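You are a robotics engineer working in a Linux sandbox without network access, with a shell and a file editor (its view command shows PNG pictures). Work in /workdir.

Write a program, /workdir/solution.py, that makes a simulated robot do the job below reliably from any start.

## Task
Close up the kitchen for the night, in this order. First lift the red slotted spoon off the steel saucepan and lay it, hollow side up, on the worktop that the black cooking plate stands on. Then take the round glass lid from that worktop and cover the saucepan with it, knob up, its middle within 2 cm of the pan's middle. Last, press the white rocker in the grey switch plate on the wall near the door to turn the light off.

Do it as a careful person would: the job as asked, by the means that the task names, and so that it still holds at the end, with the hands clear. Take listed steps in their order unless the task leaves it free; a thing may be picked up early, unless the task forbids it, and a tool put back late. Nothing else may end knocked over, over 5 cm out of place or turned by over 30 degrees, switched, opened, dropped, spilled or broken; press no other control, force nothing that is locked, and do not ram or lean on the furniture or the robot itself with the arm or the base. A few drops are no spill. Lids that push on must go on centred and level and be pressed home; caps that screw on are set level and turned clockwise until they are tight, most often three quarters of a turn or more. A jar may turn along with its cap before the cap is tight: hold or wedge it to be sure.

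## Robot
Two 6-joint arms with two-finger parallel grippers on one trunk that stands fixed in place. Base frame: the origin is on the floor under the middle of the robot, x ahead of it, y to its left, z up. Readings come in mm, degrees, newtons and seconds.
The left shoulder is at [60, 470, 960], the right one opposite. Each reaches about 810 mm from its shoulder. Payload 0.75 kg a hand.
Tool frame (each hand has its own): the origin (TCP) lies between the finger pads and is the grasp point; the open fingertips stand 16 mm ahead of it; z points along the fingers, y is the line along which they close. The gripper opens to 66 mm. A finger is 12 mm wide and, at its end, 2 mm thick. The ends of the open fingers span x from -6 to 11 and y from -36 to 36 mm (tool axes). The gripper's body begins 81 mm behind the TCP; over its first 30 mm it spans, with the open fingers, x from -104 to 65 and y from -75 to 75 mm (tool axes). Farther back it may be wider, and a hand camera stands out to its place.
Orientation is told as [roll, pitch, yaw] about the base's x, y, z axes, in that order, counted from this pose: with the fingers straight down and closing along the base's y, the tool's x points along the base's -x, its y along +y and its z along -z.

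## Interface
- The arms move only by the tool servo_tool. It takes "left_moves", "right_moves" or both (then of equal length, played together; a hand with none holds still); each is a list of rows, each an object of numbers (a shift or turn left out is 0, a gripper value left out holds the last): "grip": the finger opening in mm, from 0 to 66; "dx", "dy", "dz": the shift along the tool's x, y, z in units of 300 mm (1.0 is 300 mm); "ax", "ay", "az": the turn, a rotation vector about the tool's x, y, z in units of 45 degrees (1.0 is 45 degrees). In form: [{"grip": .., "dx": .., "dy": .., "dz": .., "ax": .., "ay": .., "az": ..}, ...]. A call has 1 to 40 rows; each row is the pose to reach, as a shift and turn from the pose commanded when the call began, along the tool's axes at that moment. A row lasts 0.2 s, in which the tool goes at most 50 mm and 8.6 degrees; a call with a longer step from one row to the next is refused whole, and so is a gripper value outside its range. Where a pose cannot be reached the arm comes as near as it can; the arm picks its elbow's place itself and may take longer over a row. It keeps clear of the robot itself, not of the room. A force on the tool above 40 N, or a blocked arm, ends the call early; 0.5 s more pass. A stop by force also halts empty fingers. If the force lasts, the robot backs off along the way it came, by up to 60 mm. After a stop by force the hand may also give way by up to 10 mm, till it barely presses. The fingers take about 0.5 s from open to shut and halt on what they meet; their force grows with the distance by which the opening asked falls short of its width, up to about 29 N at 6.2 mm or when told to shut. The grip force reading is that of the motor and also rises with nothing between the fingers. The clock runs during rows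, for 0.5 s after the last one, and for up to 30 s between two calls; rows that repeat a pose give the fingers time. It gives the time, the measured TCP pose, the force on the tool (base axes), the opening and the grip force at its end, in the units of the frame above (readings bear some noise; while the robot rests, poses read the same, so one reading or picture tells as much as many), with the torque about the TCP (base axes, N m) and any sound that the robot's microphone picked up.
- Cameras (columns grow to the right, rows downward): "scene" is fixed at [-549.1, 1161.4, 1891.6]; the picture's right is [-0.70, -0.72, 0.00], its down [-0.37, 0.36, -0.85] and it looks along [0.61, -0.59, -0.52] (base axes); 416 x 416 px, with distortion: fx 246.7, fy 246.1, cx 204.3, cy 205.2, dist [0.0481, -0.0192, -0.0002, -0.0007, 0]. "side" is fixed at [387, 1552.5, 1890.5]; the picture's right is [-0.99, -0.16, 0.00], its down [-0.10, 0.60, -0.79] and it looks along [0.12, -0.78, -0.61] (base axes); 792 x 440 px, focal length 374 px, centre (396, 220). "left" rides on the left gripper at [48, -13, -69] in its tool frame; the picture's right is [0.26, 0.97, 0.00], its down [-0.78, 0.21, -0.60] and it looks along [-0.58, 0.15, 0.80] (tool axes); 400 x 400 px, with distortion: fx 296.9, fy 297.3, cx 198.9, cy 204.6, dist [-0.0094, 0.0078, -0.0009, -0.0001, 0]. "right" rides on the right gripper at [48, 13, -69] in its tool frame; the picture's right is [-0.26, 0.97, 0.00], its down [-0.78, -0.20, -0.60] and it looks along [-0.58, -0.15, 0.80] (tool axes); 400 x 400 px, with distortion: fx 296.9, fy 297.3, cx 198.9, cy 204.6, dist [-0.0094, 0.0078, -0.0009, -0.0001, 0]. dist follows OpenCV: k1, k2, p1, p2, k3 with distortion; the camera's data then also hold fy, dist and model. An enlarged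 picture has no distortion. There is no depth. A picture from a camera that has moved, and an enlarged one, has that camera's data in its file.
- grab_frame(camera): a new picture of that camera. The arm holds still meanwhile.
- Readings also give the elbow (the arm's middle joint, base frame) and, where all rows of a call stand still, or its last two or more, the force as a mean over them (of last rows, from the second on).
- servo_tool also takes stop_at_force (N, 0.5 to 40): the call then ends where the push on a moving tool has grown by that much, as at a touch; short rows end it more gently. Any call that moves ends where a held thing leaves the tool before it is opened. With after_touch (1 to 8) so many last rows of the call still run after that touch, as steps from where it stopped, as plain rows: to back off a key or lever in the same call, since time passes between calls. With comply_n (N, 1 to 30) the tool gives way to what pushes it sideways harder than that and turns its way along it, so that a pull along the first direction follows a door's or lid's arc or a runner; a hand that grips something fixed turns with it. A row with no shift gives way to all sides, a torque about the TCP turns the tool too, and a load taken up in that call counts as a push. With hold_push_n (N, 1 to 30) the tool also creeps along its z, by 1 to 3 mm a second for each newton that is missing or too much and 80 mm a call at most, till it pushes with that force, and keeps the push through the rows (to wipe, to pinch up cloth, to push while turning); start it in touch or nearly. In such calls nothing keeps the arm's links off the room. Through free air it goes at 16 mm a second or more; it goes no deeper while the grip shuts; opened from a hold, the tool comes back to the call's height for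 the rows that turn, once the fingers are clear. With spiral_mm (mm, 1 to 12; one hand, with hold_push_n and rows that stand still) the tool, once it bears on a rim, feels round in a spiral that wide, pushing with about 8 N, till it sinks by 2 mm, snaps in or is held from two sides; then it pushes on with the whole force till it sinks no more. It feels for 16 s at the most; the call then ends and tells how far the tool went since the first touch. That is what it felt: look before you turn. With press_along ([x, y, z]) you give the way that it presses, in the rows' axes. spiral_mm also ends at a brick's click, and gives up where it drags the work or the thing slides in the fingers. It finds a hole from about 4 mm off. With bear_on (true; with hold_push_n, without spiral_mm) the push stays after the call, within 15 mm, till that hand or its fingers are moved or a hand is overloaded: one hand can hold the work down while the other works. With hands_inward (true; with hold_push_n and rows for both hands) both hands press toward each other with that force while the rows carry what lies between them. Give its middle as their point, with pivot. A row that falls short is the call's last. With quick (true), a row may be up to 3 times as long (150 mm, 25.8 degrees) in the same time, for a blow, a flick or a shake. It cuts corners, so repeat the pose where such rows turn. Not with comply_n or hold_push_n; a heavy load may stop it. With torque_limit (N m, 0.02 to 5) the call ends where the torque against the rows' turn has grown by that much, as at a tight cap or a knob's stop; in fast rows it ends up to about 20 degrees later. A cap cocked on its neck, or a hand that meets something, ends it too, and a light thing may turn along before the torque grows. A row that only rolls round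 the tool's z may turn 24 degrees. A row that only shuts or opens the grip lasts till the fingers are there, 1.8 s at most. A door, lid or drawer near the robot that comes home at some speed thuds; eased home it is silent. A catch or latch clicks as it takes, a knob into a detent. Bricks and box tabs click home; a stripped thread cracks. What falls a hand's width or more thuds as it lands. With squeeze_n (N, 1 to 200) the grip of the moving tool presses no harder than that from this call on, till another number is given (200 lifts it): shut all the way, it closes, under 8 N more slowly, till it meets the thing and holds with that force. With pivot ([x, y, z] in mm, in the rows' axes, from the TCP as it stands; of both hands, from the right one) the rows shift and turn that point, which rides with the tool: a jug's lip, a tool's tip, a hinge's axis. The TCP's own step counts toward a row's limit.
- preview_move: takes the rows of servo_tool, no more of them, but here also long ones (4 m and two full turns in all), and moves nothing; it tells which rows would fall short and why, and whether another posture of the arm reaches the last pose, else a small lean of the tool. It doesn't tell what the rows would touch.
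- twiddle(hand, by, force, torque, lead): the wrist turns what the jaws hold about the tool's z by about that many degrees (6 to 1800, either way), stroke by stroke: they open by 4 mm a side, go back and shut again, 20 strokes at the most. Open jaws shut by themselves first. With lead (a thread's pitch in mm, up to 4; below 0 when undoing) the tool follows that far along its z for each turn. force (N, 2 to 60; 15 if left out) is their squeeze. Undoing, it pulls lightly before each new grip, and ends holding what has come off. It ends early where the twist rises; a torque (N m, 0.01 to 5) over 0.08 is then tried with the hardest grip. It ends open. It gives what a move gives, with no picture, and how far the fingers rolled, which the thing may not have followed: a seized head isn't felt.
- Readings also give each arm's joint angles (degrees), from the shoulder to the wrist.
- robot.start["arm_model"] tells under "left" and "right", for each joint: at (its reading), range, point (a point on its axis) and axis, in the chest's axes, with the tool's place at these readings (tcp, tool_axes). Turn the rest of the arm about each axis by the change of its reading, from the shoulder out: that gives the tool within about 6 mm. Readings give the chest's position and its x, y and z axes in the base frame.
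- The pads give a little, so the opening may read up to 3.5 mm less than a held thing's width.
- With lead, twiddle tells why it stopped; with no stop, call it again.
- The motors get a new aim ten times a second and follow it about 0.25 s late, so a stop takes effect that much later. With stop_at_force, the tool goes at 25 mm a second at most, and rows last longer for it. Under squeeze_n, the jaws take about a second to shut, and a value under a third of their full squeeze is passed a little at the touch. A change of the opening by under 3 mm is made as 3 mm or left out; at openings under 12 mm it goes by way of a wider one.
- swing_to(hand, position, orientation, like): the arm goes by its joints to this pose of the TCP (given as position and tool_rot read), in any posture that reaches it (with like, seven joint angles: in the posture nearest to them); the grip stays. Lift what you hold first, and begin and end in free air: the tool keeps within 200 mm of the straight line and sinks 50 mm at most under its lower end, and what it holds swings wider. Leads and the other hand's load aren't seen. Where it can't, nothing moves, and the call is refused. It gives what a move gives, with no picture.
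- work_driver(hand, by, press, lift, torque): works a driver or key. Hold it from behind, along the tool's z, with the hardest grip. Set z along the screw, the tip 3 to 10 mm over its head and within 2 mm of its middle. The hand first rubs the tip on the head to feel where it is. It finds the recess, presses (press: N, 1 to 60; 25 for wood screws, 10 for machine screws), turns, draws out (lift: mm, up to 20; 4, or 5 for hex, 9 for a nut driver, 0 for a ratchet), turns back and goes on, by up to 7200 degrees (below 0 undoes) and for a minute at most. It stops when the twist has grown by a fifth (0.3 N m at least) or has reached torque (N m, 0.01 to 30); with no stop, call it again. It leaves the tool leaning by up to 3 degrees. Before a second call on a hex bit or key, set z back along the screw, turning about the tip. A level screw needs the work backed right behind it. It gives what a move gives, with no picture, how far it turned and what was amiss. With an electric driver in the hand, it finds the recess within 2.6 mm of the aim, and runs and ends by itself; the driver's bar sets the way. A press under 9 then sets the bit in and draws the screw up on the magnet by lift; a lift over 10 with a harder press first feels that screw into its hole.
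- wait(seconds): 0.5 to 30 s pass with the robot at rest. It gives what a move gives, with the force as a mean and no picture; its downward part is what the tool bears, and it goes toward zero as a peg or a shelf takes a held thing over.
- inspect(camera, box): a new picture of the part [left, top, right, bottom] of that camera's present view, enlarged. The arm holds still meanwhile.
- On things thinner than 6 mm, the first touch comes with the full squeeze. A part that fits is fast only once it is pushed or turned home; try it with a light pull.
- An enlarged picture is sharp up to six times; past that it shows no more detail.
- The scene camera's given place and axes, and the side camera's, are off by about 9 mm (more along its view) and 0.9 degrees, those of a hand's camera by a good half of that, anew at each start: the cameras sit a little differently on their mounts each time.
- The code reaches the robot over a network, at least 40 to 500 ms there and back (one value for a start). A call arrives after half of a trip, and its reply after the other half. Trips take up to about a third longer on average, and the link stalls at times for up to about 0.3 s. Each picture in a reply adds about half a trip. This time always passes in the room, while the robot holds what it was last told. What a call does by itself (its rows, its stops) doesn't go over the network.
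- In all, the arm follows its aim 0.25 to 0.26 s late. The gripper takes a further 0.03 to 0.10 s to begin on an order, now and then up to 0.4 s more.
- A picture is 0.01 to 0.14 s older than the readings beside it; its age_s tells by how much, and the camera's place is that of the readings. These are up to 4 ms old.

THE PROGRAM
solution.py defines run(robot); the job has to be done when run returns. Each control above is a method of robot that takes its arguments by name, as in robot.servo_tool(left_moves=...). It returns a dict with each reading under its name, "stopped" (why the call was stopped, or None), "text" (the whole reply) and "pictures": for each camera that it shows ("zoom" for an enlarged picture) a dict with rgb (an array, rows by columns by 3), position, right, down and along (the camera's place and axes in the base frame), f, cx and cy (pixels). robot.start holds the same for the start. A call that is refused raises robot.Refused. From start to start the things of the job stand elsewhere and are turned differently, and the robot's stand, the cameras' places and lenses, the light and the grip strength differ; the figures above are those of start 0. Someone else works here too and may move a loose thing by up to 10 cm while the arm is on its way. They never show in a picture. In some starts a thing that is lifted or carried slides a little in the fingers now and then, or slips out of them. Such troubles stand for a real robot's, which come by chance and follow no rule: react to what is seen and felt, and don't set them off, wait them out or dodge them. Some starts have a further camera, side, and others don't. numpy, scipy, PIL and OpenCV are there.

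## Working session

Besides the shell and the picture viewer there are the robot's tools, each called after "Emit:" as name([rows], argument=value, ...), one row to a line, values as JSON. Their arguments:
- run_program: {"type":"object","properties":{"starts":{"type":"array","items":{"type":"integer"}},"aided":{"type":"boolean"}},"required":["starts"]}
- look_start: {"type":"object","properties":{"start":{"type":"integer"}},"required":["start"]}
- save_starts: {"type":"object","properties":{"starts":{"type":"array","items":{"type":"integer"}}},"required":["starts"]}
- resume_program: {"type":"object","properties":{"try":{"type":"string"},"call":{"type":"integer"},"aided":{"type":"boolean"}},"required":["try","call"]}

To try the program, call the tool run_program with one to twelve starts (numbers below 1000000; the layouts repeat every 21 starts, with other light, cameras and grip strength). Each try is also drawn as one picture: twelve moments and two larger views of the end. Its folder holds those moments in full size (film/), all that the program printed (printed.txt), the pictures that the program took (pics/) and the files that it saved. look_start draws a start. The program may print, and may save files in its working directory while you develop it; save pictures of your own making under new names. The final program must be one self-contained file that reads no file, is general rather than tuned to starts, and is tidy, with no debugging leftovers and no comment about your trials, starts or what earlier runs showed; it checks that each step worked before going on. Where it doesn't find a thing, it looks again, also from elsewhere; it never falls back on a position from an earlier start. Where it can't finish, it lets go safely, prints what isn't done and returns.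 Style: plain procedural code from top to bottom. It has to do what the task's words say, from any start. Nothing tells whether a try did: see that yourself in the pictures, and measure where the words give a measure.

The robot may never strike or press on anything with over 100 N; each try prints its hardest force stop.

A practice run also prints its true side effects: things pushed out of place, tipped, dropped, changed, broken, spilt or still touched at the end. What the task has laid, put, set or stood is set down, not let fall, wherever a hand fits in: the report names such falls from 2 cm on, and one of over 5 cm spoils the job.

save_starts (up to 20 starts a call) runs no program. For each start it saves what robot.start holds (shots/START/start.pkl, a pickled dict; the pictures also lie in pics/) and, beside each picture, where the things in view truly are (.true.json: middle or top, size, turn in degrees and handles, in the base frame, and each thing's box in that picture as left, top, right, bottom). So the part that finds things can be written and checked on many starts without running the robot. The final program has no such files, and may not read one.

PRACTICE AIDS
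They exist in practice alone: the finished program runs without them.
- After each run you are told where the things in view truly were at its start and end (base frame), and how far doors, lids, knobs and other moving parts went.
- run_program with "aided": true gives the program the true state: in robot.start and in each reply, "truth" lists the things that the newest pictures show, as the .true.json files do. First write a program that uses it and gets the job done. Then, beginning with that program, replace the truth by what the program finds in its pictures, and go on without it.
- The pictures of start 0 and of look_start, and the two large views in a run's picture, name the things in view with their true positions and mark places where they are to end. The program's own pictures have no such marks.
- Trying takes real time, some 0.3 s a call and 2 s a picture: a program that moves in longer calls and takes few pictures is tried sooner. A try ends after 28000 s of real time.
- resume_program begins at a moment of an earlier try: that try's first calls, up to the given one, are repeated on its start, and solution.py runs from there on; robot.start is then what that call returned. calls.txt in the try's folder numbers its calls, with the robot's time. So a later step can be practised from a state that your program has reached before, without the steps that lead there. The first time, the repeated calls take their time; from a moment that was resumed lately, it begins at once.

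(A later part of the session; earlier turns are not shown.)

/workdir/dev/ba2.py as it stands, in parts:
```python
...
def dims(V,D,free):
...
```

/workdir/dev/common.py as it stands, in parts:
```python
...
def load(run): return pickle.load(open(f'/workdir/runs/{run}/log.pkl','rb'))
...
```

Emit:
run_program(starts=[0,1,3,4,5,6,7,8], aided=true)

```text
start 0: the program ran to its end; ended at 61 s after 52 calls; force stops 0; side effects: saucepan lid is still touched; picture: runs/007_start0/film.png
truly, at the start (base frame, mm): slotted spoon middle [642.0, 442.0, 1078.0], turned 40.0 degrees; right sink unit worktop top [638.0, 678.0, 910.0], turned -90.0 degrees; saucepan lid middle [544.0, 987.0, 939.0], turned 55.0 degrees; saucepan middle [577.0, 456.0, 1024.0], turned -180.0 degrees; light switch rocker middle [50.0, -635.0, 1243.0], turned to 7.0 degrees (shut -7.0, open 7.0); induction plate heat dial middle [447.0, 420.0, 947.0], turned to 210.0 degrees (shut 210.0, open 0.0); induction plate middle [623.0, 500.0, 942.0], turned -90.0 degrees
truly, at the end (base frame, mm): slotted spoon middle [577.0, 723.0, 922.0], turned -2.0 degrees; right sink unit worktop top [638.0, 678.0, 910.0], turned -90.0 degrees; saucepan lid middle [538.0, 454.0, 1149.0], turned 9.0 degrees; saucepan middle [577.0, 456.0, 1024.0], turned -180.0 degrees; light switch rocker middle [50.0, -635.0, 1243.0], turned to 7.0 degrees (shut -7.0, open 7.0); induction plate heat dial middle [447.0, 420.0, 947.0], turned to 210.0 degrees (shut 210.0, open 0.0); induction plate middle [623.0, 500.0, 942.0], turned -90.0 degrees; top sink unit drawer middle [575.0, 621.0, 787.0], slid to 0.0 (shut 0.0, open 475.0)
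truly, parts that move: light switch rocker turns from -7 (shut) to 7 (open) degrees: 7 at the start, 7 to 7 on the way, 7 at the end; induction plate heat dial turns from 210 (shut) to 0 (open) degrees: 210 at the start, 210 to 210 on the way, 210 at the end; top sink unit drawer slides from 0 (shut) to 475 (open) mm: 0 at the start, 0 to 0 on the way, 0 at the end; second sink unit drawer slides from 0 (shut) to 475 (open) mm: 0 at the start, 0 to 0 on the way, 0 at the end; third sink unit drawer slides from 0 (shut) to 475 (open) mm: 0 at the start, 0 to 0 on the way, 0 at the end
741.8 1126.3] w 7.8 gf 29.3 F [21.2 15.7 11.6] | [541.0, 738.0, 1112.0] 1.0 8 [1081.0, 1143.0]  []
low tcp [544.9 736.2 950.2] w 7.8 gf 28.7 F [15.7 11.4 -0.7] | [573.0, 726.0, 937.0] -2.0 8 [908.0, 966.0]  []
h10 tcp [543.  734.7 937.7] w 8.1 gf 29.0 F [3.7 3.4 8.1] | [571.0, 724.0, 926.0] -2.0 8 [904.0, 948.0]  []
h3 tcp [546.3 734.7 933.1] w 8.1 gf 29.0 F [ 2.4  3.  11.6] | [574.0, 724.0, 922.0] -2.0 9 [905.0, 938.0]  []
h-4 tcp [548.8 735.9 931.9] w 8.1 gf 29.2 F [ 4.2  1.4 17.6] | [577.0, 725.0, 922.0] -2.0 9 [905.0, 938.0]  []
open tcp [546.9 745.5 933. ] w 34.8 gf 0.1 F [11.6 10.9 15.9] | [577.0, 723.0, 922.0] -2.0 16 [901.0, 942.0]  []
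away tcp [ 514.8  742.1 1123.6] w 66.0 gf 0.0 F [-16.5 -13.6 -12.6] | [577.0, 723.0, 922.0] -2.0 16 [901.0, 942.0]  []
lid plan 40 [-46.9  54.8   0.   28.8   0.   56.4  -0. ] [ 1.4 23.4  0.  57.   0.  59.5 -0. ]
high tcp [ 475.5  911.4 1135.4] w 66.0 gf 0.1 F [-17.  -18.5 -12.7] | [544.0, 987.0, 939.0] 55.0 0 [910.0, 968.0]  []
pre tcp [ 517.6  957.4 1012.1] w 66.0 gf 0.0 F [-19.  -20.8  -6.7] | [505.0, 930.0, 939.0] 55.0 0 [910.0, 968.0]  []
moved
pre tcp [ 484.3  905.7 1016.9] w 66.0 gf 0.1 F [17.6 18.7  3.8] | [505.0, 930.0, 939.0] 55.0 0 [910.0, 968.0]  []
at tcp [504.5 927.7 964.1] w 66.0 gf 0.0 F [-16.9 -18.6  -3.3] | [505.0, 930.0, 939.0] 55.0 0 [910.0, 968.0]  []
shut tcp [505.  930.2 965.4] w 39.3 gf 29.0 F [-3.  -3.   3.3] | [511.0, 927.0, 939.0] 55.0 0 [910.0, 968.0]  []
lift tcp [503.6 928.7 994.2] w 39.3 gf 28.3 F [ -5.6  -4.2 -11. ] | [510.0, 925.0, 969.0] 56.0 1 [938.0, 999.0]  []
up tcp [ 457.   880.9 1161.5] w 39.3 gf 29.5 F [-14.5 -14.4 -13.8] | [460.0, 879.0, 1135.0] 58.0 1 [1104.0, 1167.0]  []
before tcp [ 533.3  456.1 1178. ] w 39.3 gf 28.5 F [10.7 -0.7 -2.1] | [538.0, 454.0, 1149.0] 9.0 1 [1118.0, 1181.0]  []
   tcp [ 533.3  456.1 1178. ] w 39.3 gf 28.5 F [10.7 -0.7 -2.1] | [577.0, 456.0, 1024.0] -180.0 0 [975.0, 1072.0]  []
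Traceback (most recent call last):
  File "solution.py", line 259, in run
    do_spoon(L,SPOON_S); do_lid(L,LID_ROLL)
                         ~~~~~~^^^^^^^^^^^^
  File "solution.py", line 248, in do_lid
    go(L,line(L,joints(L),p2+UP*35-unit(-g[0])*10,R2)); see(L); say('over',L,'saucepan lid'); say('  ',L,'saucepan')
    ~~^^^^^^^^^^^^^^^^^^^^^^^^^^^^^^^^^^^^^^^^^^^^^^^^
  File "solution.py", line 132, in go
    stopped = follow(arm, path, **options)
  File "solution.py", line 117, in follow
    for q in path:
             ^^^^
TypeError: 'NoneType' object is not iterable

start 1: the program ran to its end; ended at 63 s after 52 calls; force stops 0; side effects: saucepan lid is still touched; picture: runs/007_start1/film.png
truly, at the start (base frame, mm): slotted spoon middle [660.0, 509.0, 1078.0], turned 82.0 degrees; right sink unit worktop top [588.0, 678.0, 910.0], turned -90.0 degrees; saucepan lid middle [489.0, 989.0, 939.0], turned 8.0 degrees; saucepan middle [601.0, 476.0, 1024.0], turned -138.0 degrees; light switch rocker middle [0.0, -635.0, 1243.0], turned to 7.0 degrees (shut -7.0, open 7.0); induction plate heat dial middle [397.0, 420.0, 947.0], turned to 210.0 degrees (shut 210.0, open 0.0); induction plate middle [573.0, 500.0, 942.0], turned -90.0 degrees
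truly, at the end (base frame, mm): slotted spoon middle [464.0, 818.0, 922.0], turned 131.0 degrees; right sink unit worktop top [588.0, 678.0, 910.0], turned -90.0 degrees; saucepan lid middle [530.0, 950.0, 971.0], turned 9.0 degrees; saucepan middle [601.0, 476.0, 1024.0], turned -138.0 degrees; light switch rocker middle [0.0, -635.0, 1243.0], turned to 7.0 degrees (shut -7.0, open 7.0); dish cloth middle [753.0, 918.0, 911.0], its own corners [[658.0, 1017.0, 911.0], [653.0, 829.0, 911.0], [841.0, 822.0, 911.0], [847.0, 1010.0, 911.0]], 100% lying open; top sink unit drawer middle [525.0, 621.0, 787.0], slid to 0.0 (shut 0.0, open 475.0); induction plate cord middle [826.0, 669.0, 945.0]; induction plate plug middle [879.0, 700.0, 1080.0], turned -90.0 degrees
truly, parts that move: light switch rocker turns from -7 (shut) to 7 (open) degrees: 7 at the start, 7 to 7 on the way, 7 at the end; induction plate heat dial turns from 210 (shut) to 0 (open) degrees: 210 at the start, 210 to 210 on the way, 210 at the end; top sink unit drawer slides from 0 (shut) to 475 (open) mm: 0 at the start, 0 to 0 on the way, 0 at the end; second sink unit drawer slides from 0 (shut) to 475 (open) mm: 0 at the start, 0 to 0 on the way, 0 at the end
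 [ 655.6  479.9 1076.4] w 7.2 gf 28.8 F [-14.7   1.8  -0.5] | [665.0, 506.0, 1079.0] 74.0 14 [1054.0, 1105.0]  []
lift tcp [ 636.2  484.7 1119.2] w 7.2 gf 29.1 F [34.7 -4.8 14.5] | [646.0, 512.0, 1122.0] 75.0 15 [1094.0, 1150.0]  []
place -110 315 135 51.42996992051309 [-26.2  37.1   0.   65.9 -32.2  78.5 113.1]
over tcp [ 453.7  799.1 1120.3] w 7.1 gf 29.6 F [ 9.   4.1 -2.1] | [435.0, 822.0, 1123.0] 132.0 20 [1093.0, 1152.0]  []
low tcp [481.1 793.5 945.1] w 7.0 gf 28.8 F [-20.9 -11.3  -3.5] | [464.0, 817.0, 946.0] 132.0 20 [916.0, 977.0]  []
h10 tcp [482.6 795.  933.4] w 7.0 gf 28.7 F [4.3 1.  4.9] | [465.0, 818.0, 935.0] 132.0 21 [905.0, 965.0]  []
h3 tcp [481.4 795.  927.6] w 7.0 gf 28.5 F [22.7 10.9  2.9] | [464.0, 817.0, 930.0] 132.0 20 [900.0, 960.0]  []
h-4 tcp [481.8 795.1 926.9] w 7.0 gf 29.6 F [11.1  3.3 15.9] | [464.0, 817.0, 930.0] 131.0 20 [899.0, 961.0]  []
open tcp [483.4 796.  930. ] w 35.6 gf 0.0 F [6.1 4.2 2.7] | [464.0, 818.0, 922.0] 131.0 16 [901.0, 942.0]  []
away tcp [ 451.   797.1 1126.5] w 66.0 gf 0.0 F [-25.7 -14.5 -15.8] | [464.0, 818.0, 922.0] 131.0 16 [901.0, 942.0]  []
lid plan 35 [-50.4  46.    0.   43.6  -0.   55.5  -0. ] [-5.8 29.8  0.  44.5 -0.  70.7  0. ]
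high tcp [ 425.   910.1 1133.4] w 66.0 gf 0.1 F [18.6 20.8 13.4] | [489.0, 989.0, 939.0] 8.0 0 [910.0, 968.0]  []
pre tcp [ 467.2  960.  1013.5] w 66.0 gf 0.1 F [19.4 23.7  5.8] | [533.0, 948.0, 939.0] 9.0 0 [910.0, 968.0]  []
moved
pre tcp [ 506.   921.1 1013.9] w 66.0 gf 0.0 F [-18.9 -18.7  -7.1] | [533.0, 948.0, 939.0] 9.0 0 [910.0, 968.0]  []
at tcp [531.3 947.4 964.1] w 66.0 gf 0.0 F [-21.7 -20.8  -4.2] | [533.0, 948.0, 939.0] 9.0 0 [910.0, 968.0]  []
shut tcp [532.9 947.4 963.5] w 39.2 gf 28.3 F [-23.9 -23.    0.1] | [533.0, 949.0, 939.0] 9.0 0 [910.0, 968.0]  []
lift tcp [530.  948.5 994.4] w 39.1 gf 29.0 F [-25.5 -26.3 -12.4] | [530.0, 950.0, 971.0] 9.0 0 [941.0, 1000.0]  []
Traceback (most recent call last):
  File "solution.py", line 259, in run
    do_spoon(L,SPOON_S); do_lid(L,LID_ROLL)
                         ~~~~~~^^^^^^^^^^^^
  File "solution.py", line 246, in do_lid
    go(L,line(L,joints(L),np.r_[(p-unit(-q[0])*70)[:2],p2[2]+60],R),close=8); see(L); say('up',L,'saucepan lid')
    ~~^^^^^^^^^^^^^^^^^^^^^^^^^^^^^^^^^^^^^^^^^^^^^^^^^^^^^^^^^^^^^^^^^^^^^^
  File "solution.py", line 132, in go
    stopped = follow(arm, path, **options)
  File "solution.py", line 117, in follow
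    for q in path:
             ^^^^
TypeError: 'NoneType' object is not iterable

start 3: the program ran to its end; ended at 86 s after 69 calls; force stops 0; side effects: none; picture: runs/007_start3/film.png
truly, at the start (base frame, mm): slotted spoon middle [646.0, 471.0, 1078.0], turned 48.0 degrees; right sink unit worktop top [638.0, 628.0, 910.0], turned -90.0 degrees; saucepan lid middle [552.0, 905.0, 939.0], turned -23.0 degrees; saucepan middle [579.0, 477.0, 1024.0], turned -172.0 degrees; light switch rocker middle [50.0, -685.0, 1243.0], turned to 7.0 degrees (shut -7.0, open 7.0); induction plate middle [623.0, 450.0, 942.0], turned -90.0 degrees
truly, at the end (base frame, mm): slotted spoon middle [573.0, 691.0, 922.0], turned 3.0 degrees; right sink unit worktop top [638.0, 628.0, 910.0], turned -90.0 degrees; saucepan lid middle [663.0, 488.0, 1090.0], turned -63.0 degrees; saucepan middle [580.0, 477.0, 1024.0], turned -172.0 degrees; light switch rocker middle [50.0, -685.0, 1243.0], turned to 7.0 degrees (shut -7.0, open 7.0); induction plate middle [623.0, 450.0, 942.0], turned -90.0 degrees; top sink unit drawer middle [575.0, 571.0, 787.0], slid to 0.0 (shut 0.0, open 475.0)
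truly, parts that move: light switch rocker turns from -7 (shut) to 7 (open) degrees: 7 at the start, 7 to 7 on the way, 7 at the end; top sink unit drawer slides from 0 (shut) to 475 (open) mm: 0 at the start, 0 to 0 on the way, 0 at the end; second sink unit drawer slides from 0 (shut) to 475 (open) mm: 0 at the start, 0 to 0 on the way, 0 at the end; third sink unit drawer slides from 0 (shut) to 475 (open) mm: 0 at the start, 0 to 0 on the way, 0 at the end
3 933.9] w 8.2 gf 28.9 F [2.2 1.1 5.1] | [570.0, 689.0, 932.0] 2.0 4 [917.0, 947.0]  []
h3 tcp [544.3 685.2 928.2] w 8.2 gf 28.9 F [1.3 1.  5.2] | [572.0, 689.0, 926.0] 2.0 4 [911.0, 942.0]  []
h-4 tcp [546.1 685.9 926.8] w 8.2 gf 29.2 F [ 1.2  1.6 10.9] | [573.0, 690.0, 925.0] 3.0 5 [907.0, 943.0]  []
open tcp [544.9 693.  926.8] w 35.3 gf 0.2 F [3.5 6.8 9.6] | [573.0, 691.0, 922.0] 3.0 0 [910.0, 933.0]  []
away tcp [ 514.3  692.5 1122.8] w 65.9 gf 0.0 F [ 2.8  0.6 -7.4] | [573.0, 691.0, 922.0] 3.0 0 [910.0, 933.0]  []
lid plan 35 [-41.5  40.8   0.   53.1   0.   51.1  -0. ] [-1.8 28.7  0.  46.3  0.  70.  -0. ]
high tcp [ 476.8  836.8 1142. ] w 65.9 gf 0.0 F [-13.6 -11.5  -8.3] | [552.0, 905.0, 939.0] -23.0 0 [910.0, 968.0]  []
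pre tcp [ 527.1  879.1 1011.1] w 65.9 gf 0.0 F [-10.5  -9.6  -3.2] | [552.0, 905.0, 939.0] -23.0 0 [910.0, 968.0]  []
at tcp [549.2 903.  960.2] w 65.9 gf 0.1 F [-17.5 -15.9  -3.8] | [552.0, 905.0, 939.0] -23.0 0 [910.0, 968.0]  []
shut tcp [548.7 903.3 960.9] w 39.5 gf 28.7 F [-18.1 -17.4  -0.6] | [549.0, 908.0, 939.0] -23.0 0 [910.0, 968.0]  []
lift tcp [549.9 903.7 988.2] w 39.5 gf 29.2 F [27.  23.7  1.1] | [550.0, 909.0, 967.0] -23.0 1 [936.0, 998.0]  []
up tcp [ 500.4  858.  1166.3] w 39.5 gf 29.1 F [-18.2 -16.8 -18.9] | [499.0, 863.0, 1144.0] -23.0 1 [1112.0, 1176.0]  []
before tcp [ 541.9  484.2 1171.8] w 39.5 gf 29.1 F [18.7  0.4  7.3] | [544.0, 484.0, 1150.0] -63.0 0 [1120.0, 1180.0]  []
   tcp [ 541.9  484.2 1171.8] w 39.5 gf 29.1 F [18.7  0.4  7.3] | [580.0, 477.0, 1024.0] -172.0 0 [975.0, 1072.0]  []
over tcp [ 649.4  488.3 1142.5] w 39.5 gf 29.0 F [-25.9  -1.7 -18.2] | [651.0, 488.0, 1121.0] -62.0 1 [1089.0, 1152.0]  []
   tcp [ 649.4  488.3 1142.5] w 39.5 gf 29.0 F [-25.9  -1.7 -18.2] | [580.0, 477.0, 1024.0] -172.0 0 [975.0, 1072.0]  []
h15 tcp [ 660.5  486.5 1127.1] w 39.5 gf 29.1 F [-2.4  0.8  1.4] | [663.0, 486.0, 1104.0] -63.0 1 [1072.0, 1135.0]  []
h7 tcp [ 661.3  489.  1113.9] w 39.5 gf 28.5 F [27.1  1.3 13. ] | [663.0, 488.0, 1092.0] -63.0 1 [1060.0, 1123.0]  []
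h0 tcp [ 661.2  489.3 1111.7] w 39.3 gf 28.8 F [28.3  0.7 13.8] | [663.0, 488.0, 1090.0] -63.0 0 [1061.0, 1120.0]  []
open tcp [ 661.2  489.  1111.7] w 65.9 gf 0.0 F [0.4 0.4 0.3] | [663.0, 488.0, 1090.0] -63.0 0 [1061.0, 1120.0]  []
away tcp [ 507.4  484.5 1214.9] w 65.9 gf 0.0 F [16.3  1.1 10.2] | [663.0, 488.0, 1090.0] -63.0 0 [1061.0, 1120.0]  []
pan [ 662.2  488.6 1024. ]
[[ 0.2  1.7  0.   0.8 -0.1  0.4 -0.2]
 [-0.2  0.7  0.   0.3 -0.1 -0.2 -0.5]]

start 4: the program ran to its end; ended at 59 s after 47 calls; force stops 0; side effects: saucepan lid is still touched; picture: runs/007_start4/film.png
truly, at the start (base frame, mm): slotted spoon middle [533.0, 475.0, 1078.0], turned -155.0 degrees; right sink unit worktop top [588.0, 678.0, 910.0], turned -90.0 degrees; saucepan lid middle [485.0, 988.0, 939.0], turned 100.0 degrees; saucepan middle [592.0, 444.0, 1024.0], turned -15.0 degrees; light switch rocker middle [0.0, -635.0, 1243.0], turned to 7.0 degrees (shut -7.0, open 7.0); induction plate heat dial middle [397.0, 420.0, 947.0], turned to 210.0 degrees (shut 210.0, open 0.0); induction plate middle [573.0, 500.0, 942.0], turned -90.0 degrees
truly, at the end (base frame, mm): slotted spoon middle [503.0, 715.0, 922.0], turned -176.0 degrees; right sink unit worktop top [588.0, 678.0, 910.0], turned -90.0 degrees; saucepan lid middle [482.0, 987.0, 944.0], turned 101.0 degrees; saucepan middle [592.0, 444.0, 1024.0], turned -15.0 degrees; light switch rocker middle [0.0, -635.0, 1243.0], turned to 7.0 degrees (shut -7.0, open 7.0); dish cloth middle [753.0, 918.0, 911.0], its own corners [[658.0, 1017.0, 911.0], [653.0, 829.0, 911.0], [841.0, 822.0, 911.0], [847.0, 1010.0, 911.0]], 100% lying open; top sink unit drawer middle [525.0, 621.0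, 787.0], slid to 0.0 (shut 0.0, open 475.0)
truly, parts that move: light switch rocker turns from -7 (shut) to 7 (open) degrees: 7 at the start, 7 to 7 on the way, 7 at the end; induction plate heat dial turns from 210 (shut) to 0 (open) degrees: 210 at the start, 210 to 210 on the way, 210 at the end; top sink unit drawer slides from 0 (shut) to 475 (open) mm: 0 at the start, 0 to 0 on the way, 0 at the end; second sink unit drawer slides from 0 (shut) to 475 (open) mm: 0 at the start, 0 to 0 on the way, 0 at the end; third sink unit drawer slides from 0 (shut) to 475 (open) mm: 0 at the start, 0 to 0 on the way, 0 at the end
 -14.6] | [533.0, 475.0, 1078.0] -155.0 1 [1064.0, 1092.0]  []
pre tcp [ 529.4  482.1 1118.5] w 65.9 gf 0.0 F [-22.1   0.8 -11.1] | [533.0, 475.0, 1078.0] -155.0 1 [1064.0, 1092.0]  []
at tcp [ 555.7  485.6 1079.2] w 45.9 gf 0.1 F [-21.9  -1.  -11.5] | [533.0, 475.0, 1078.0] -155.0 1 [1064.0, 1092.0]  []
shut tcp [ 555.9  485.2 1079.7] w 6.3 gf 32.8 F [-15.9  -0.4  -0.7] | [534.0, 474.0, 1078.0] -153.0 1 [1064.0, 1092.0]  []
lift tcp [ 539.   487.1 1115. ] w 6.3 gf 32.7 F [ 4.8  1.2 -6.8] | [517.0, 475.0, 1114.0] -153.0 1 [1100.0, 1128.0]  []
place -70 215 180 53.0 [-29.5  30.6   0.   72.    5.3  68.8 -31.1]
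over tcp [ 498.8  712.8 1119.6] w 6.3 gf 33.2 F [-21.4 -13.5 -15.5] | [474.0, 713.0, 1117.0] -178.0 3 [1098.0, 1137.0]  []
low tcp [527.8 717.7 956.4] w 6.3 gf 33.5 F [  0.6  -0.7 -10.1] | [503.0, 718.0, 954.0] -176.0 6 [926.0, 981.0]  []
h10 tcp [528.2 712.6 939.1] w 6.3 gf 32.8 F [0.  1.1 4.3] | [504.0, 712.0, 936.0] -176.0 5 [909.0, 963.0]  []
h3 tcp [526.9 715.1 930.6] w 6.3 gf 33.0 F [ 1.1 -1.   4.1] | [502.0, 716.0, 928.0] -176.0 4 [906.0, 950.0]  []
h-4 tcp [526.7 716.2 926.8] w 6.3 gf 33.1 F [10.3  5.8 18.1] | [502.0, 716.0, 926.0] -176.0 2 [908.0, 944.0]  []
open tcp [528.  709.4 927.5] w 35.1 gf 0.1 F [-9.4 -8.9 10.2] | [503.0, 715.0, 922.0] -176.0 0 [910.0, 933.0]  []
away tcp [ 497.5  715.4 1128.4] w 65.9 gf 0.1 F [-13.8  -9.4  -9. ] | [503.0, 715.0, 922.0] -176.0 0 [910.0, 933.0]  []
lid plan 30 [-50.6  51.1   0.   32.2  -0.   66.7   0. ] [ 0.6 -1.6  0.  87.8  0.  63.8 -0. ]
high tcp [ 421.2  908.7 1134.9] w 65.9 gf 0.1 F [19.2 24.4 15.3] | [485.0, 988.0, 939.0] 100.0 0 [910.0, 968.0]  []
pre tcp [ 464.4  962.6 1008.7] w 65.9 gf 0.0 F [2.9 1.1 5.1] | [485.0, 988.0, 939.0] 100.0 0 [910.0, 968.0]  []
at tcp [482.7 984.2 958.3] w 65.9 gf 0.1 F [24.7 30.2  5.9] | [484.0, 987.0, 939.0] 100.0 0 [910.0, 968.0]  []
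shut tcp [481.5 982.7 966.1] w 37.4 gf 33.8 F [-13.8 -16.3  -4.7] | [482.0, 986.0, 944.0] 101.0 4 [907.0, 981.0]  []
Traceback (most recent call last):
  File "solution.py", line 259, in run
    do_spoon(L,SPOON_S); do_lid(L,LID_ROLL)
                         ~~~~~~^^^^^^^^^^^^
  File "solution.py", line 244, in do_lid
    go(L,line(L,joints(L),p+UP*30,R,8)); see(L); say('lift',L,'saucepan lid')
    ~~^^^^^^^^^^^^^^^^^^^^^^^^^^^^^^^^^
  File "solution.py", line 132, in go
    stopped = follow(arm, path, **options)
  File "solution.py", line 117, in follow
    for q in path:
             ^^^^
TypeError: 'NoneType' object is not iterable

start 5: the program ran to its end; ended at 87 s after 63 calls; force stops 0; side effects: none; picture: runs/007_start5/film.png
truly, at the start (base frame, mm): slotted spoon middle [602.0, 350.0, 1078.0], turned 45.0 degrees; right sink unit worktop top [588.0, 578.0, 910.0], turned -90.0 degrees; saucepan lid middle [421.0, 812.0, 939.0], turned 144.0 degrees; saucepan middle [536.0, 359.0, 1024.0], turned -175.0 degrees; light switch rocker middle [0.0, -735.0, 1243.0], turned to 7.0 degrees (shut -7.0, open 7.0); induction plate heat dial middle [397.0, 320.0, 947.0], turned to 210.0 degrees (shut 210.0, open 0.0); induction plate middle [573.0, 400.0, 942.0], turned -90.0 degrees; top sink unit drawer middle [525.0, 521.0, 787.0], slid to 0.0 (shut 0.0, open 475.0)
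truly, at the end (base frame, mm): slotted spoon middle [523.0, 631.0, 922.0], turned 0.0 degrees; right sink unit worktop top [588.0, 578.0, 910.0], turned -90.0 degrees; saucepan lid middle [619.0, 366.0, 1090.0], turned 91.0 degrees; saucepan middle [536.0, 359.0, 1024.0], turned -175.0 degrees; light switch rocker middle [0.0, -735.0, 1243.0], turned to 7.0 degrees (shut -7.0, open 7.0); induction plate heat dial middle [397.0, 320.0, 947.0], turned to 210.0 degrees (shut 210.0, open 0.0); induction plate middle [573.0, 400.0, 942.0], turned -90.0 degrees; top sink unit drawer middle [525.0, 521.0, 787.0], slid to 0.0 (shut 0.0, open 475.0)
truly, parts that move: light switch rocker turns from -7 (shut) to 7 (open) degrees: 7 at the start, 7 to 7 on the way, 7 at the end; induction plate heat dial turns from 210 (shut) to 0 (open) degrees: 210 at the start, 210 to 210 on the way, 210 at the end; top sink unit drawer slides from 0 (shut) to 475 (open) mm: 0 at the start, 0 to 0 on the way, 0 at the end; second sink unit drawer slides from 0 (shut) to 475 (open) mm: 0 at the start, 0 to 0 on the way, 0 at the end; third sink unit drawer slides from 0 (shut) to 475 (open) mm: 0 at the start, 0 to 0 on the way, 0 at the end
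 [495.8 633.1 935.5] w 7.8 gf 32.6 F [2.2 0.8 7.1] | [524.0, 628.0, 927.0] 0.0 4 [906.0, 948.0]  []
h3 tcp [494.4 635.9 929.8] w 7.8 gf 32.6 F [0.8 0.1 8.6] | [523.0, 630.0, 923.0] 0.0 4 [907.0, 938.0]  []
h-4 tcp [494.7 635.9 929.2] w 7.8 gf 33.6 F [-6.5 -2.4 16.8] | [523.0, 630.0, 923.0] 0.0 4 [909.0, 937.0]  []
open tcp [494.5 638.  931.3] w 35.7 gf 0.0 F [-0.1  1.1 -0.3] | [523.0, 631.0, 922.0] 0.0 0 [910.0, 933.0]  []
away tcp [ 466.2  648.2 1125.4] w 65.8 gf 0.0 F [ 0.4  0.1 -7.9] | [523.0, 631.0, 922.0] 0.0 0 [910.0, 933.0]  []
lid plan 25 [-43.4  13.2   0.   94.9  -0.   47.    0. ] [10.5 29.4  0.  41.7 -0.  84.   0. ]
high tcp [ 348.3  741.  1136.4] w 65.8 gf 0.0 F [10.3  8.7  7.4] | [421.0, 812.0, 939.0] 144.0 0 [910.0, 968.0]  []
pre tcp [ 400.4  794.8 1019.6] w 65.8 gf 0.2 F [ 1.  -0.7  5.5] | [421.0, 812.0, 939.0] 144.0 0 [910.0, 968.0]  []
at tcp [419.3 811.1 963.2] w 65.8 gf 0.0 F [0.2 0.6 5.4] | [421.0, 812.0, 939.0] 144.0 0 [910.0, 968.0]  []
shut tcp [419.5 811.6 962.1] w 38.3 gf 33.4 F [-0.3  1.9  6.9] | [423.0, 810.0, 939.0] 144.0 0 [910.0, 968.0]  []
lift tcp [419.6 810.8 994.9] w 38.3 gf 32.8 F [ 4.   3.8 -8.1] | [423.0, 810.0, 972.0] 144.0 0 [942.0, 1002.0]  []
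up tcp [ 368.3  763.4 1172.1] w 38.3 gf 32.6 F [  0.8   1.  -11.3] | [371.0, 763.0, 1149.0] 146.0 1 [1118.0, 1180.0]  []
before tcp [ 499.5  388.7 1176.8] w 38.3 gf 32.8 F [-15.4   3.3 -16.1] | [505.0, 388.0, 1151.0] 91.0 0 [1121.0, 1181.0]  []
   tcp [ 499.5  388.7 1176.8] w 38.3 gf 32.8 F [-15.4   3.3 -16.1] | [536.0, 359.0, 1024.0] -175.0 0 [975.0, 1072.0]  []
over tcp [ 609.3  368.7 1137.5] w 38.3 gf 33.2 F [25.2 -4.4  6.7] | [614.0, 366.0, 1112.0] 92.0 1 [1081.0, 1143.0]  []
   tcp [ 609.3  368.7 1137.5] w 38.3 gf 33.2 F [25.2 -4.4  6.7] | [536.0, 359.0, 1024.0] -175.0 0 [975.0, 1072.0]  []
h15 tcp [ 616.8  368.  1125.1] w 38.3 gf 32.6 F [22.1 -5.1  6.7] | [622.0, 365.0, 1099.0] 92.0 1 [1069.0, 1129.0]  []
h7 tcp [ 616.4  367.4 1120.4] w 38.3 gf 32.6 F [ -2.9   1.8 -10.5] | [621.0, 363.0, 1095.0] 92.0 1 [1064.0, 1125.0]  []
h0 tcp [ 615.3  365.9 1119.1] w 38.3 gf 32.9 F [13.4 -1.6  9.1] | [621.0, 363.0, 1094.0] 91.0 1 [1062.0, 1126.0]  []
open tcp [ 615.6  364.8 1117.7] w 66.1 gf 0.0 F [18.8 -3.2 10.9] | [619.0, 366.0, 1090.0] 91.0 0 [1061.0, 1120.0]  []
away tcp [ 466.5  393.4 1213.9] w 66.1 gf 0.1 F [11.8 -1.   7.9] | [619.0, 366.0, 1090.0] 91.0 0 [1061.0, 1120.0]  []
pan [ 618.7  366.2 1024. ]
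[[ 0.2  1.6  0.   1.3 -0.3  0.4  0.5]
 [-0.3  0.5  0.   0.3 -0.6 -0.3 -0.1]]

start 6: the program ran to its end; ended at 48 s after 48 calls; force stops 0; side effects: saucepan lid is still touched; picture: runs/007_start6/film.png
truly, at the start (base frame, mm): slotted spoon middle [531.0, 441.0, 1078.0], turned -30.0 degrees; right sink unit worktop top [588.0, 678.0, 910.0], turned -90.0 degrees; saucepan lid middle [492.0, 965.0, 939.0], turned -76.0 degrees; saucepan middle [523.0, 507.0, 1024.0], turned 110.0 degrees; light switch rocker middle [0.0, -635.0, 1243.0], turned to 7.0 degrees (shut -7.0, open 7.0); induction plate heat dial middle [397.0, 420.0, 947.0], turned to 210.0 degrees (shut 210.0, open 0.0); induction plate middle [573.0, 500.0, 942.0], turned -90.0 degrees
truly, at the end (base frame, mm): slotted spoon middle [507.0, 732.0, 922.0], turned -1.0 degrees; right sink unit worktop top [588.0, 678.0, 910.0], turned -90.0 degrees; saucepan lid middle [502.0, 965.0, 962.0], turned -78.0 degrees; saucepan middle [532.0, 482.0, 1024.0], turned 106.0 degrees; light switch rocker middle [0.0, -635.0, 1243.0], turned to 7.0 degrees (shut -7.0, open 7.0); dish cloth middle [753.0, 918.0, 911.0], its own corners [[658.0, 1017.0, 911.0], [653.0, 829.0, 911.0], [841.0, 822.0, 911.0], [847.0, 1010.0, 911.0]], 100% lying open; top sink unit drawer middle [525.0, 621.0, 787.0], slid to 0.0 (shut 0.0, open 475.0); induction plate cord middle [826.0, 669.0, 945.0]
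truly, parts that move: light switch rocker turns from -7 (shut) to 7 (open) degrees: 7 at the start, 7 to 7 on the way, 7 at the end; induction plate heat dial turns from 210 (shut) to 0 (open) degrees: 210 at the start, 210 to 210 on the way, 210 at the end; top sink unit drawer slides from 0 (shut) to 475 (open) mm: 0 at the start, 0 to 0 on the way, 0 at the end; second sink unit drawer slides from 0 (shut) to 475 (open) mm: 0 at the start, 0 to 0 on the way, 0 at the end; third sink unit drawer slides from 0 (shut) to 475 (open) mm: 0 at the start, 0 to 0 on the way, 0 at the end
1078.0] -30.0 1 [1064.0, 1092.0]  []
at tcp [ 509.1  454.8 1079.4] w 46.0 gf 0.1 F [ 1.4 -0.9  7.4] | [531.0, 441.0, 1078.0] -30.0 1 [1064.0, 1092.0]  []
shut tcp [ 509.6  455.8 1078.9] w 6.3 gf 33.7 F [ 6.5  0.  10.8] | [532.0, 442.0, 1078.0] -31.0 1 [1064.0, 1092.0]  []
lift tcp [ 494.3  453.3 1115.6] w 6.1 gf 33.0 F [ 2.3 -1.1 -8.5] | [516.0, 440.0, 1115.0] -32.0 1 [1101.0, 1130.0]  []
place -70 235 0 53.0 [-32.4  30.1   0.   72.3  -0.   77.6 -32.4]
over tcp [ 449.   735.6 1124.2] w 6.1 gf 33.1 F [-4.8 -3.6 -2.1] | [475.0, 733.0, 1124.0] -2.0 1 [1109.0, 1138.0]  []
low tcp [478.5 733.9 948.9] w 6.1 gf 33.1 F [-3.5  2.1  4.9] | [506.0, 733.0, 948.0] -1.0 1 [934.0, 962.0]  []
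h10 tcp [477.1 736.7 936.8] w 6.1 gf 33.1 F [2.6 0.7 6.7] | [505.0, 736.0, 935.0] 0.0 1 [921.0, 950.0]  []
h3 tcp [479.9 733.4 928.7] w 6.1 gf 33.1 F [1.  3.5 6.4] | [507.0, 731.0, 928.0] -2.0 1 [913.0, 943.0]  []
h-4 tcp [479.  733.3 925.9] w 6.1 gf 32.5 F [12.3  5.3 16.2] | [506.0, 732.0, 926.0] -1.0 2 [910.0, 942.0]  []
open tcp [479.7 729.  926.4] w 34.8 gf 0.1 F [ 6.5 -1.1 17.6] | [507.0, 732.0, 922.0] -1.0 0 [910.0, 933.0]  []
away tcp [ 448.5  735.4 1125.1] w 65.9 gf 0.0 F [-20.  -14.9 -14.8] | [507.0, 732.0, 922.0] -1.0 0 [910.0, 933.0]  []
lid plan 30 [-48.9  45.5   0.   42.7  -0.   61.8   0. ] [ 7.8  7.8  0.  76.   0.  66.2 -0. ]
high tcp [ 424.8  889.1 1132.4] w 65.9 gf 0.0 F [18.6 19.8 12.9] | [492.0, 965.0, 939.0] -76.0 0 [910.0, 968.0]  []
pre tcp [ 470.9  942.9 1018. ] w 65.9 gf 0.0 F [ 1.4  2.  -3.7] | [492.0, 965.0, 939.0] -76.0 0 [910.0, 968.0]  []
at tcp [490.7 965.4 963.2] w 65.9 gf 0.1 F [8.9 9.  0.7] | [496.0, 969.0, 939.0] -77.0 0 [910.0, 968.0]  []
shut tcp [491.1 965.4 965.6] w 38.2 gf 32.4 F [-2.3 -3.8 -0.7] | [496.0, 970.0, 939.0] -77.0 0 [910.0, 969.0]  []
lift tcp [497.3 960.1 986.3] w 38.0 gf 33.4 F [ 4.8  6.7 -9.3] | [502.0, 965.0, 961.0] -78.0 1 [929.0, 994.0]  []
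Traceback (most recent call last):
  File "solution.py", line 259, in run
    do_spoon(L,SPOON_S); do_lid(L,LID_ROLL)
                         ~~~~~~^^^^^^^^^^^^
  File "solution.py", line 246, in do_lid
    go(L,line(L,joints(L),np.r_[(p-unit(-q[0])*70)[:2],p2[2]+60],R),close=8); see(L); say('up',L,'saucepan lid')
    ~~^^^^^^^^^^^^^^^^^^^^^^^^^^^^^^^^^^^^^^^^^^^^^^^^^^^^^^^^^^^^^^^^^^^^^^
  File "solution.py", line 132, in go
    stopped = follow(arm, path, **options)
  File "solution.py", line 117, in follow
    for q in path:
             ^^^^
TypeError: 'NoneType' object is not iterable

start 7: the program ran to its end; ended at 15 s after 14 calls; force stops 0; side effects: slotted spoon is still touched; picture: runs/007_start7/film.png
truly, at the start (base frame, mm): slotted spoon middle [551.0, 539.0, 1078.0], turned 151.0 degrees; right sink unit worktop top [588.0, 678.0, 910.0], turned -90.0 degrees; saucepan lid middle [512.0, 773.0, 939.0], turned 101.0 degrees; saucepan middle [561.0, 473.0, 1024.0], turned -69.0 degrees; light switch rocker middle [0.0, -635.0, 1243.0], turned to 7.0 degrees (shut -7.0, open 7.0); induction plate heat dial middle [397.0, 420.0, 947.0], turned to 210.0 degrees (shut 210.0, open 0.0); induction plate middle [573.0, 500.0, 942.0], turned -90.0 degrees
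truly, at the end (base frame, mm): slotted spoon middle [535.0, 533.0, 1116.0], turned 152.0 degrees; right sink unit worktop top [588.0, 678.0, 910.0], turned -90.0 degrees; saucepan lid middle [512.0, 773.0, 939.0], turned 101.0 degrees; saucepan middle [561.0, 473.0, 1024.0], turned -69.0 degrees; light switch rocker middle [0.0, -635.0, 1243.0], turned to 7.0 degrees (shut -7.0, open 7.0); induction plate middle [573.0, 500.0, 942.0], turned -90.0 degrees; induction plate heat dial middle [397.0, 420.0, 947.0], turned to 210.0 degrees (shut 210.0, open 0.0); top sink unit drawer middle [525.0, 621.0, 787.0], slid to 0.0 (shut 0.0, open 475.0); induction plate cord middle [826.0, 669.0, 945.0]; induction plate plug middle [879.0, 700.0, 1080.0], turned -90.0 degrees
truly, parts that move: light switch rocker turns from -7 (shut) to 7 (open) degrees: 7 at the start, 7 to 7 on the way, 7 at the end; induction plate heat dial turns from 210 (shut) to 0 (open) degrees: 210 at the start, 210 to 210 on the way, 210 at the end; top sink unit drawer slides from 0 (shut) to 475 (open) mm: 0 at the start, 0 to 0 on the way, 0 at the end; second sink unit drawer slides from 0 (shut) to 475 (open) mm: 0 at the start, 0 to 0 on the way, 0 at the end
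spoon plan -25 180 10 0 [ -8.8  29.4   0.   44.2   6.2  98.4 -36.4]
high tcp [ 461.5  510.5 1171.1] w 66.0 gf 0.0 F [-16.2  -3.2 -13.9] | [551.0, 539.0, 1078.0] 151.0 1 [1064.0, 1092.0]  []
pre tcp [ 549.3  528.  1118.2] w 66.0 gf 0.1 F [-22.9  -3.4 -12.4] | [551.0, 539.0, 1078.0] 151.0 1 [1064.0, 1092.0]  []
at tcp [ 570.7  527.2 1078.5] w 46.0 gf 0.0 F [-5.1 -0.7  2.1] | [551.0, 539.0, 1078.0] 151.0 1 [1064.0, 1092.0]  []
shut tcp [ 571.4  526.9 1077.3] w 5.4 gf 32.3 F [-20.7  -2.9  -2.9] | [550.0, 536.0, 1078.0] 151.0 1 [1064.0, 1092.0]  []
lift tcp [ 556.8  524.6 1115.7] w 5.4 gf 32.7 F [29.3  4.2 12.5] | [536.0, 533.0, 1116.0] 152.0 0 [1104.0, 1129.0]  []
Traceback (most recent call last):
  File "solution.py", line 259, in run
    do_spoon(L,SPOON_S); do_lid(L,LID_ROLL)
    ~~~~~~~~^^^^^^^^^^^
  File "solution.py", line 208, in do_spoon
    k,x,y,yaw,cl,g,g2=best; print('place',x,y,yaw,cl,g)
    ^^^^^^^^^^^^^^^^^
TypeError: cannot unpack non-iterable NoneType object

start 8: the program ran to its end; ended at 78 s after 73 calls; force stops 0; side effects: none; picture: runs/007_start8/film.png
truly, at the start (base frame, mm): slotted spoon middle [690.0, 544.0, 1078.0], turned 149.0 degrees; right sink unit worktop top [688.0, 678.0, 910.0], turned -90.0 degrees; saucepan lid middle [565.0, 934.0, 939.0], turned -5.0 degrees; saucepan middle [697.0, 477.0, 1024.0], turned -71.0 degrees; light switch rocker middle [100.0, -635.0, 1243.0], turned to 7.0 degrees (shut -7.0, open 7.0); induction plate heat dial middle [497.0, 420.0, 947.0], turned to 210.0 degrees (shut 210.0, open 0.0); induction plate middle [673.0, 500.0, 942.0], turned -90.0 degrees
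truly, at the end (base frame, mm): slotted spoon middle [622.0, 734.0, 922.0], turned -179.0 degrees; right sink unit worktop top [688.0, 678.0, 910.0], turned -90.0 degrees; saucepan lid middle [657.0, 549.0, 1094.0], turned -39.0 degrees; saucepan middle [697.0, 486.0, 1024.0], turned -66.0 degrees; light switch rocker middle [100.0, -635.0, 1243.0], turned to 7.0 degrees (shut -7.0, open 7.0); induction plate heat dial middle [497.0, 420.0, 947.0], turned to 210.0 degrees (shut 210.0, open 0.0); induction plate middle [673.0, 500.0, 942.0], turned -90.0 degrees; top sink unit drawer middle [625.0, 621.0, 787.0], slid to 0.0 (shut 0.0, open 475.0)
truly, parts that move: light switch rocker turns from -7 (shut) to 7 (open) degrees: 7 at the start, 7 to 7 on the way, 7 at the end; induction plate heat dial turns from 210 (shut) to 0 (open) degrees: 210 at the start, 210 to 210 on the way, 210 at the end; top sink unit drawer slides from 0 (shut) to 475 (open) mm: 0 at the start, 0 to 0 on the way, 0 at the end; second sink unit drawer slides from 0 (shut) to 475 (open) mm: 0 at the start, 0 to 0 on the way, 0 at the end; third sink unit drawer slides from 0 (shut) to 475 (open) mm: 0 at the start, 0 to 0 on the way, 0 at the end
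3.0 F [10.8  6.5  9.7] | [621.0, 734.0, 927.0] -179.0 4 [909.0, 945.0]  []
h-4 tcp [643.6 736.1 928.3] w 8.0 gf 33.0 F [ 5.6  4.5 13.4] | [622.0, 735.0, 927.0] -179.0 4 [909.0, 945.0]  []
open tcp [643.9 737.2 929.3] w 35.9 gf 0.0 F [-1.2  0.8  0.3] | [622.0, 734.0, 922.0] -179.0 0 [910.0, 933.0]  []
away tcp [ 613.7  728.9 1121.9] w 66.0 gf 0.1 F [-20.1 -11.  -14.2] | [622.0, 734.0, 922.0] -179.0 0 [910.0, 933.0]  []
lid plan 35 [-42.6  51.    0.   34.2  -0.   59.8   0. ] [-8.  33.4  0.  38.2 -0.  73.3  0. ]
high tcp [ 489.2  862.  1136.8] w 66.0 gf 0.0 F [20.7 19.8 12.4] | [565.0, 934.0, 939.0] -5.0 0 [910.0, 968.0]  []
pre tcp [ 537.6  908.  1013.3] w 66.0 gf 0.0 F [14.3 14.6  0.1] | [535.0, 877.0, 939.0] -7.0 0 [910.0, 968.0]  []
moved
pre tcp [ 506.9  852.4 1012.9] w 66.0 gf 0.1 F [18.3 15.6  4.3] | [535.0, 877.0, 939.0] -7.0 0 [910.0, 968.0]  []
at tcp [535.5 876.1 965.4] w 66.0 gf 0.1 F [-18.  -14.9  -4. ] | [535.0, 877.0, 939.0] -7.0 0 [910.0, 968.0]  []
shut tcp [535.7 877.7 965.1] w 38.4 gf 33.0 F [3.4 2.9 4.2] | [537.0, 877.0, 939.0] -7.0 0 [910.0, 969.0]  []
lift tcp [533.6 875.7 995.8] w 38.4 gf 32.9 F [ -0.6  -0.6 -11. ] | [534.0, 875.0, 969.0] -7.0 1 [939.0, 1000.0]  []
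up tcp [ 479.7  827.7 1171.7] w 38.4 gf 33.4 F [ 6.   4.8 -6. ] | [480.0, 826.0, 1147.0] -7.0 0 [1117.0, 1177.0]  []
before tcp [ 545.6  540.2 1179.5] w 36.6 gf 26.9 F [21.1  3.5 10.8] | [539.0, 536.0, 1153.0] -39.0 8 [1112.0, 1194.0]  []
   tcp [ 545.6  540.2 1179.5] w 36.6 gf 26.9 F [21.1  3.5 10.8] | [697.0, 477.0, 1024.0] -71.0 0 [975.0, 1072.0]  []
over tcp [ 657.3  552.6 1139.8] w 36.6 gf 27.1 F [ -5.7   0.1 -12. ] | [651.0, 548.0, 1114.0] -39.0 8 [1072.0, 1156.0]  []
   tcp [ 657.3  552.6 1139.8] w 36.6 gf 27.1 F [ -5.7   0.1 -12. ] | [697.0, 477.0, 1024.0] -71.0 0 [975.0, 1072.0]  []
h15 tcp [ 668.2  554.8 1129.3] w 36.7 gf 26.9 F [34.4  2.6 14.6] | [661.0, 551.0, 1102.0] -39.0 7 [1060.0, 1145.0]  []
h7 tcp [ 667.4  554.7 1121.7] w 36.6 gf 26.8 F [20.7  3.1  6.2] | [658.0, 550.0, 1095.0] -39.0 7 [1052.0, 1139.0]  []
h0 tcp [ 667.2  553.6 1120. ] w 36.6 gf 27.1 F [28.7  3.4 18.3] | [657.0, 549.0, 1094.0] -39.0 7 [1051.0, 1138.0]  []
open tcp [ 666.6  553.9 1120.8] w 65.6 gf 0.1 F [-6.2 -1.1 -2.4] | [657.0, 549.0, 1094.0] -39.0 8 [1050.0, 1138.0]  []
away tcp [ 519.2  532.1 1211.8] w 65.6 gf 0.0 F [16.8  3.3 12.3] | [657.0, 549.0, 1094.0] -39.0 8 [1050.0, 1138.0]  []
pan [ 663.2  561.8 1024. ]
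[[ 0.1  2.   0.   1.6 -0.2  0.5  0.4]
 [-0.2  0.3  0.  -0.1 -0.  -0.  -0.5]]
```

```bash
cd /workdir; cat dev/ba2.py | head -90; python3 -c "
import pickle; print(pickle.load(open('dev/dims.pkl','rb')))"; head -12 runs/007_start1/printed.txt | cut -c1-170
```

```text
from ba import *
import errfit
def cost(v,D):
    match(v,v['T'],D,2); r=resid(v,prims(v['T'],D),v['x']); return np.exp(-.5*(r/.6)**2).sum()
def dims(V,D,free):
    A=np.eye(len(free))*1e-2; b=np.zeros(len(free))
    for v in V:
        match(v,v['T'],D,3); r0=resid(v,prims(v['T'],D),v['x']); w=1/np.sqrt(1+(r0/1.)**2)
        Jd=np.stack([(resid(v,prims(v['T'],{**D,k:D[k]+.1}),v['x'])-r0)/.1 for k in free],1)*w[:,None]
        PP=prims(v['T'],D); Jx=np.stack([(resid(v,PP,v['x']+e*.01)-r0)/.01 for e in np.eye(6)],1)*w[:,None]
        Pr=np.diag(1/np.array([1.5,1.5,1.5,.3,.3,.3])**2); Hi=np.linalg.inv(Jx.T@Jx+Pr); K=Jd.T@Jx@Hi
        A+=Jd.T@Jd-K@Jx.T@Jd; b+=Jd.T@(r0*w)-K@(Jx.T@(r0*w)+Pr@(v['x']-v['x0']))
    for k,x in zip(free,-np.linalg.solve(A,b)): D[k]+=x
def refine0(v,D,ranges):
    T=v['T'];PP=prims(T,D)
    for rng in ranges:
        match(v,T,D,rng)
        s=least_squares(lambda x:np.r_[rob(resid(v,PP,x),.3*rng),(x-v['x0'])/[3,3,3,.7,.7,.7]],v['x'],method='lm'); v['x']=s.x
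        J=s.jac[:-6]; v['J']=np.vstack([J,np.diag(1/np.array([10,10,10,3,3,3.]))])
D=dict(D0); D.update(bot_r=78,bot_z=979); runs=sys.argv[1:]; G={}
old=pickle.load(open('dev/ba.pkl','rb'))
for run in runs:
    V=[v for v in views(run) if v['r']['tag']=='pic']; O=[v for v in old if v['run']==run and v['r']['tag']=='pic']
    for k,v in enumerate(V):
        if O: v['x']=O[k]['x']; v['J']=O[k]['J']
        else: v['x']=coarse(v,v['T'],D); refine(v,v['T'],D)
    arm=make_arm(load(run)[0],'left'); errfit.annotate(V,arm); G[run]=(V,arm)
sig=np.array(errfit.BASE+[1e-4,.3,.5,3,3,10]+[1e-4]*12)
for it in range(4):
    for run,(V,arm) in G.items():
        th,sd,c,n=errfit.fit(V,arm,sig); print(run,round(c),th[:18],flush=True)
        for v in V:
            v['x0']=errfit.model(v,arm,th); v['x']=v['x0'].copy(); refine0(v,D,(4,3,2))
    AV=sum([g[0] for g in G.values()],[])
    for k in range(3): dims(AV,D,[k for k in D if k not in('pan_z','lid_r','ring_z')])
    print({k:round(float(x),1) for k,x in D.items()},flush=True)
pickle.dump(D,open('dev/dims.pkl','wb'))
pickle.dump([{k:v[k] for k in('c','R','x','x0','J','run','pic','r','T')} for v in AV],open('dev/ba.pkl','wb'))
for v in AV[:36]: r=resid(v,prims(v['T'],D),v['x']); print(v['x']-v['x0'],len(r),np.median(abs(r)).round(2))
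mont([draw(v,D) for v in AV[:40:2]][:20],'/tmp/a.png',5,330)
{'lip_r': np.float64(83.53517594767702), 'lip_z': np.float64(1058.1267618068146), 'bot_r': np.float64(81.7219152221144), 'bot_z': np.float64(980.117659845008), 'ring_r': np.float64(101.89757040018739), 'ring2_r': np.float64(43.1067698898266), 'ring_x': np.float64(19.13654442037852), 'lid_z': np.float64(918.7371883401307), 'lidin_r': np.float64(79.29582254623668), 'lidin_z': np.float64(918.5082368311022), 'knob_r': np.float64(20.081293619372644), 'knob_z': np.float64(962.0564783941059), 'pan_r': np.float64(88.40193329800556), 'pan_z': 1064.0, 'lid_r': 90.0, 'front': np.float64(299.9819294818052), 'end': np.float64(376.16163973402803), 'ring_z': 975.0}
spoon plan -25 0 30 -20 [  8.   37.    0.   38.  -28.2  83.1  82.5]
high tcp [ 544.5  495.4 1168. ] w 66.0 gf 0.1 F [-18.4   2.6 -12.7] | [660.0, 509.0, 1078.0] 82.0 1 [1064.0, 1092.0]  []
pre tcp [ 622.   472.4 1111.6] w 66.0 gf 0.0 F [-24.4   4.9 -11.3] | [660.0, 509.0, 1078.0] 82.0 1 [1064.0, 1092.0]  []
at tcp [ 653.4  480.5 1076.7] w 46.0 gf 0.1 F [-30.2   3.8 -12.6] | [660.0, 509.0, 1078.0] 82.0 1 [1064.0, 1092.0]  []
shut tcp [ 655.6  479.9 1076.4] w 7.2 gf 28.8 F [-14.7   1.8  -0.5] | [665.0, 506.0, 1079.0] 74.0 14 [1054.0, 1105.0]  []
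lift tcp [ 636.2  484.7 1119.2] w 7.2 gf 29.1 F [34.7 -4.8 14.5] | [646.0, 512.0, 1122.0] 75.0 15 [1094.0, 1150.0]  []
place -110 315 135 51.42996992051309 [-26.2  37.1   0.   65.9 -32.2  78.5 113.1]
over tcp [ 453.7  799.1 1120.3] w 7.1 gf 29.6 F [ 9.   4.1 -2.1] | [435.0, 822.0, 1123.0] 132.0 20 [1093.0, 1152.0]  []
low tcp [481.1 793.5 945.1] w 7.0 gf 28.8 F [-20.9 -11.3  -3.5] | [464.0, 817.0, 946.0] 132.0 20 [916.0, 977.0]  []
h10 tcp [482.6 795.  933.4] w 7.0 gf 28.7 F [4.3 1.  4.9] | [465.0, 818.0, 935.0] 132.0 21 [905.0, 965.0]  []
h3 tcp [481.4 795.  927.6] w 7.0 gf 28.5 F [22.7 10.9  2.9] | [464.0, 817.0, 930.0] 132.0 20 [900.0, 960.0]  []
h-4 tcp [481.8 795.1 926.9] w 7.0 gf 29.6 F [11.1  3.3 15.9] | [464.0, 817.0, 930.0] 131.0 20 [899.0, 961.0]  []
```

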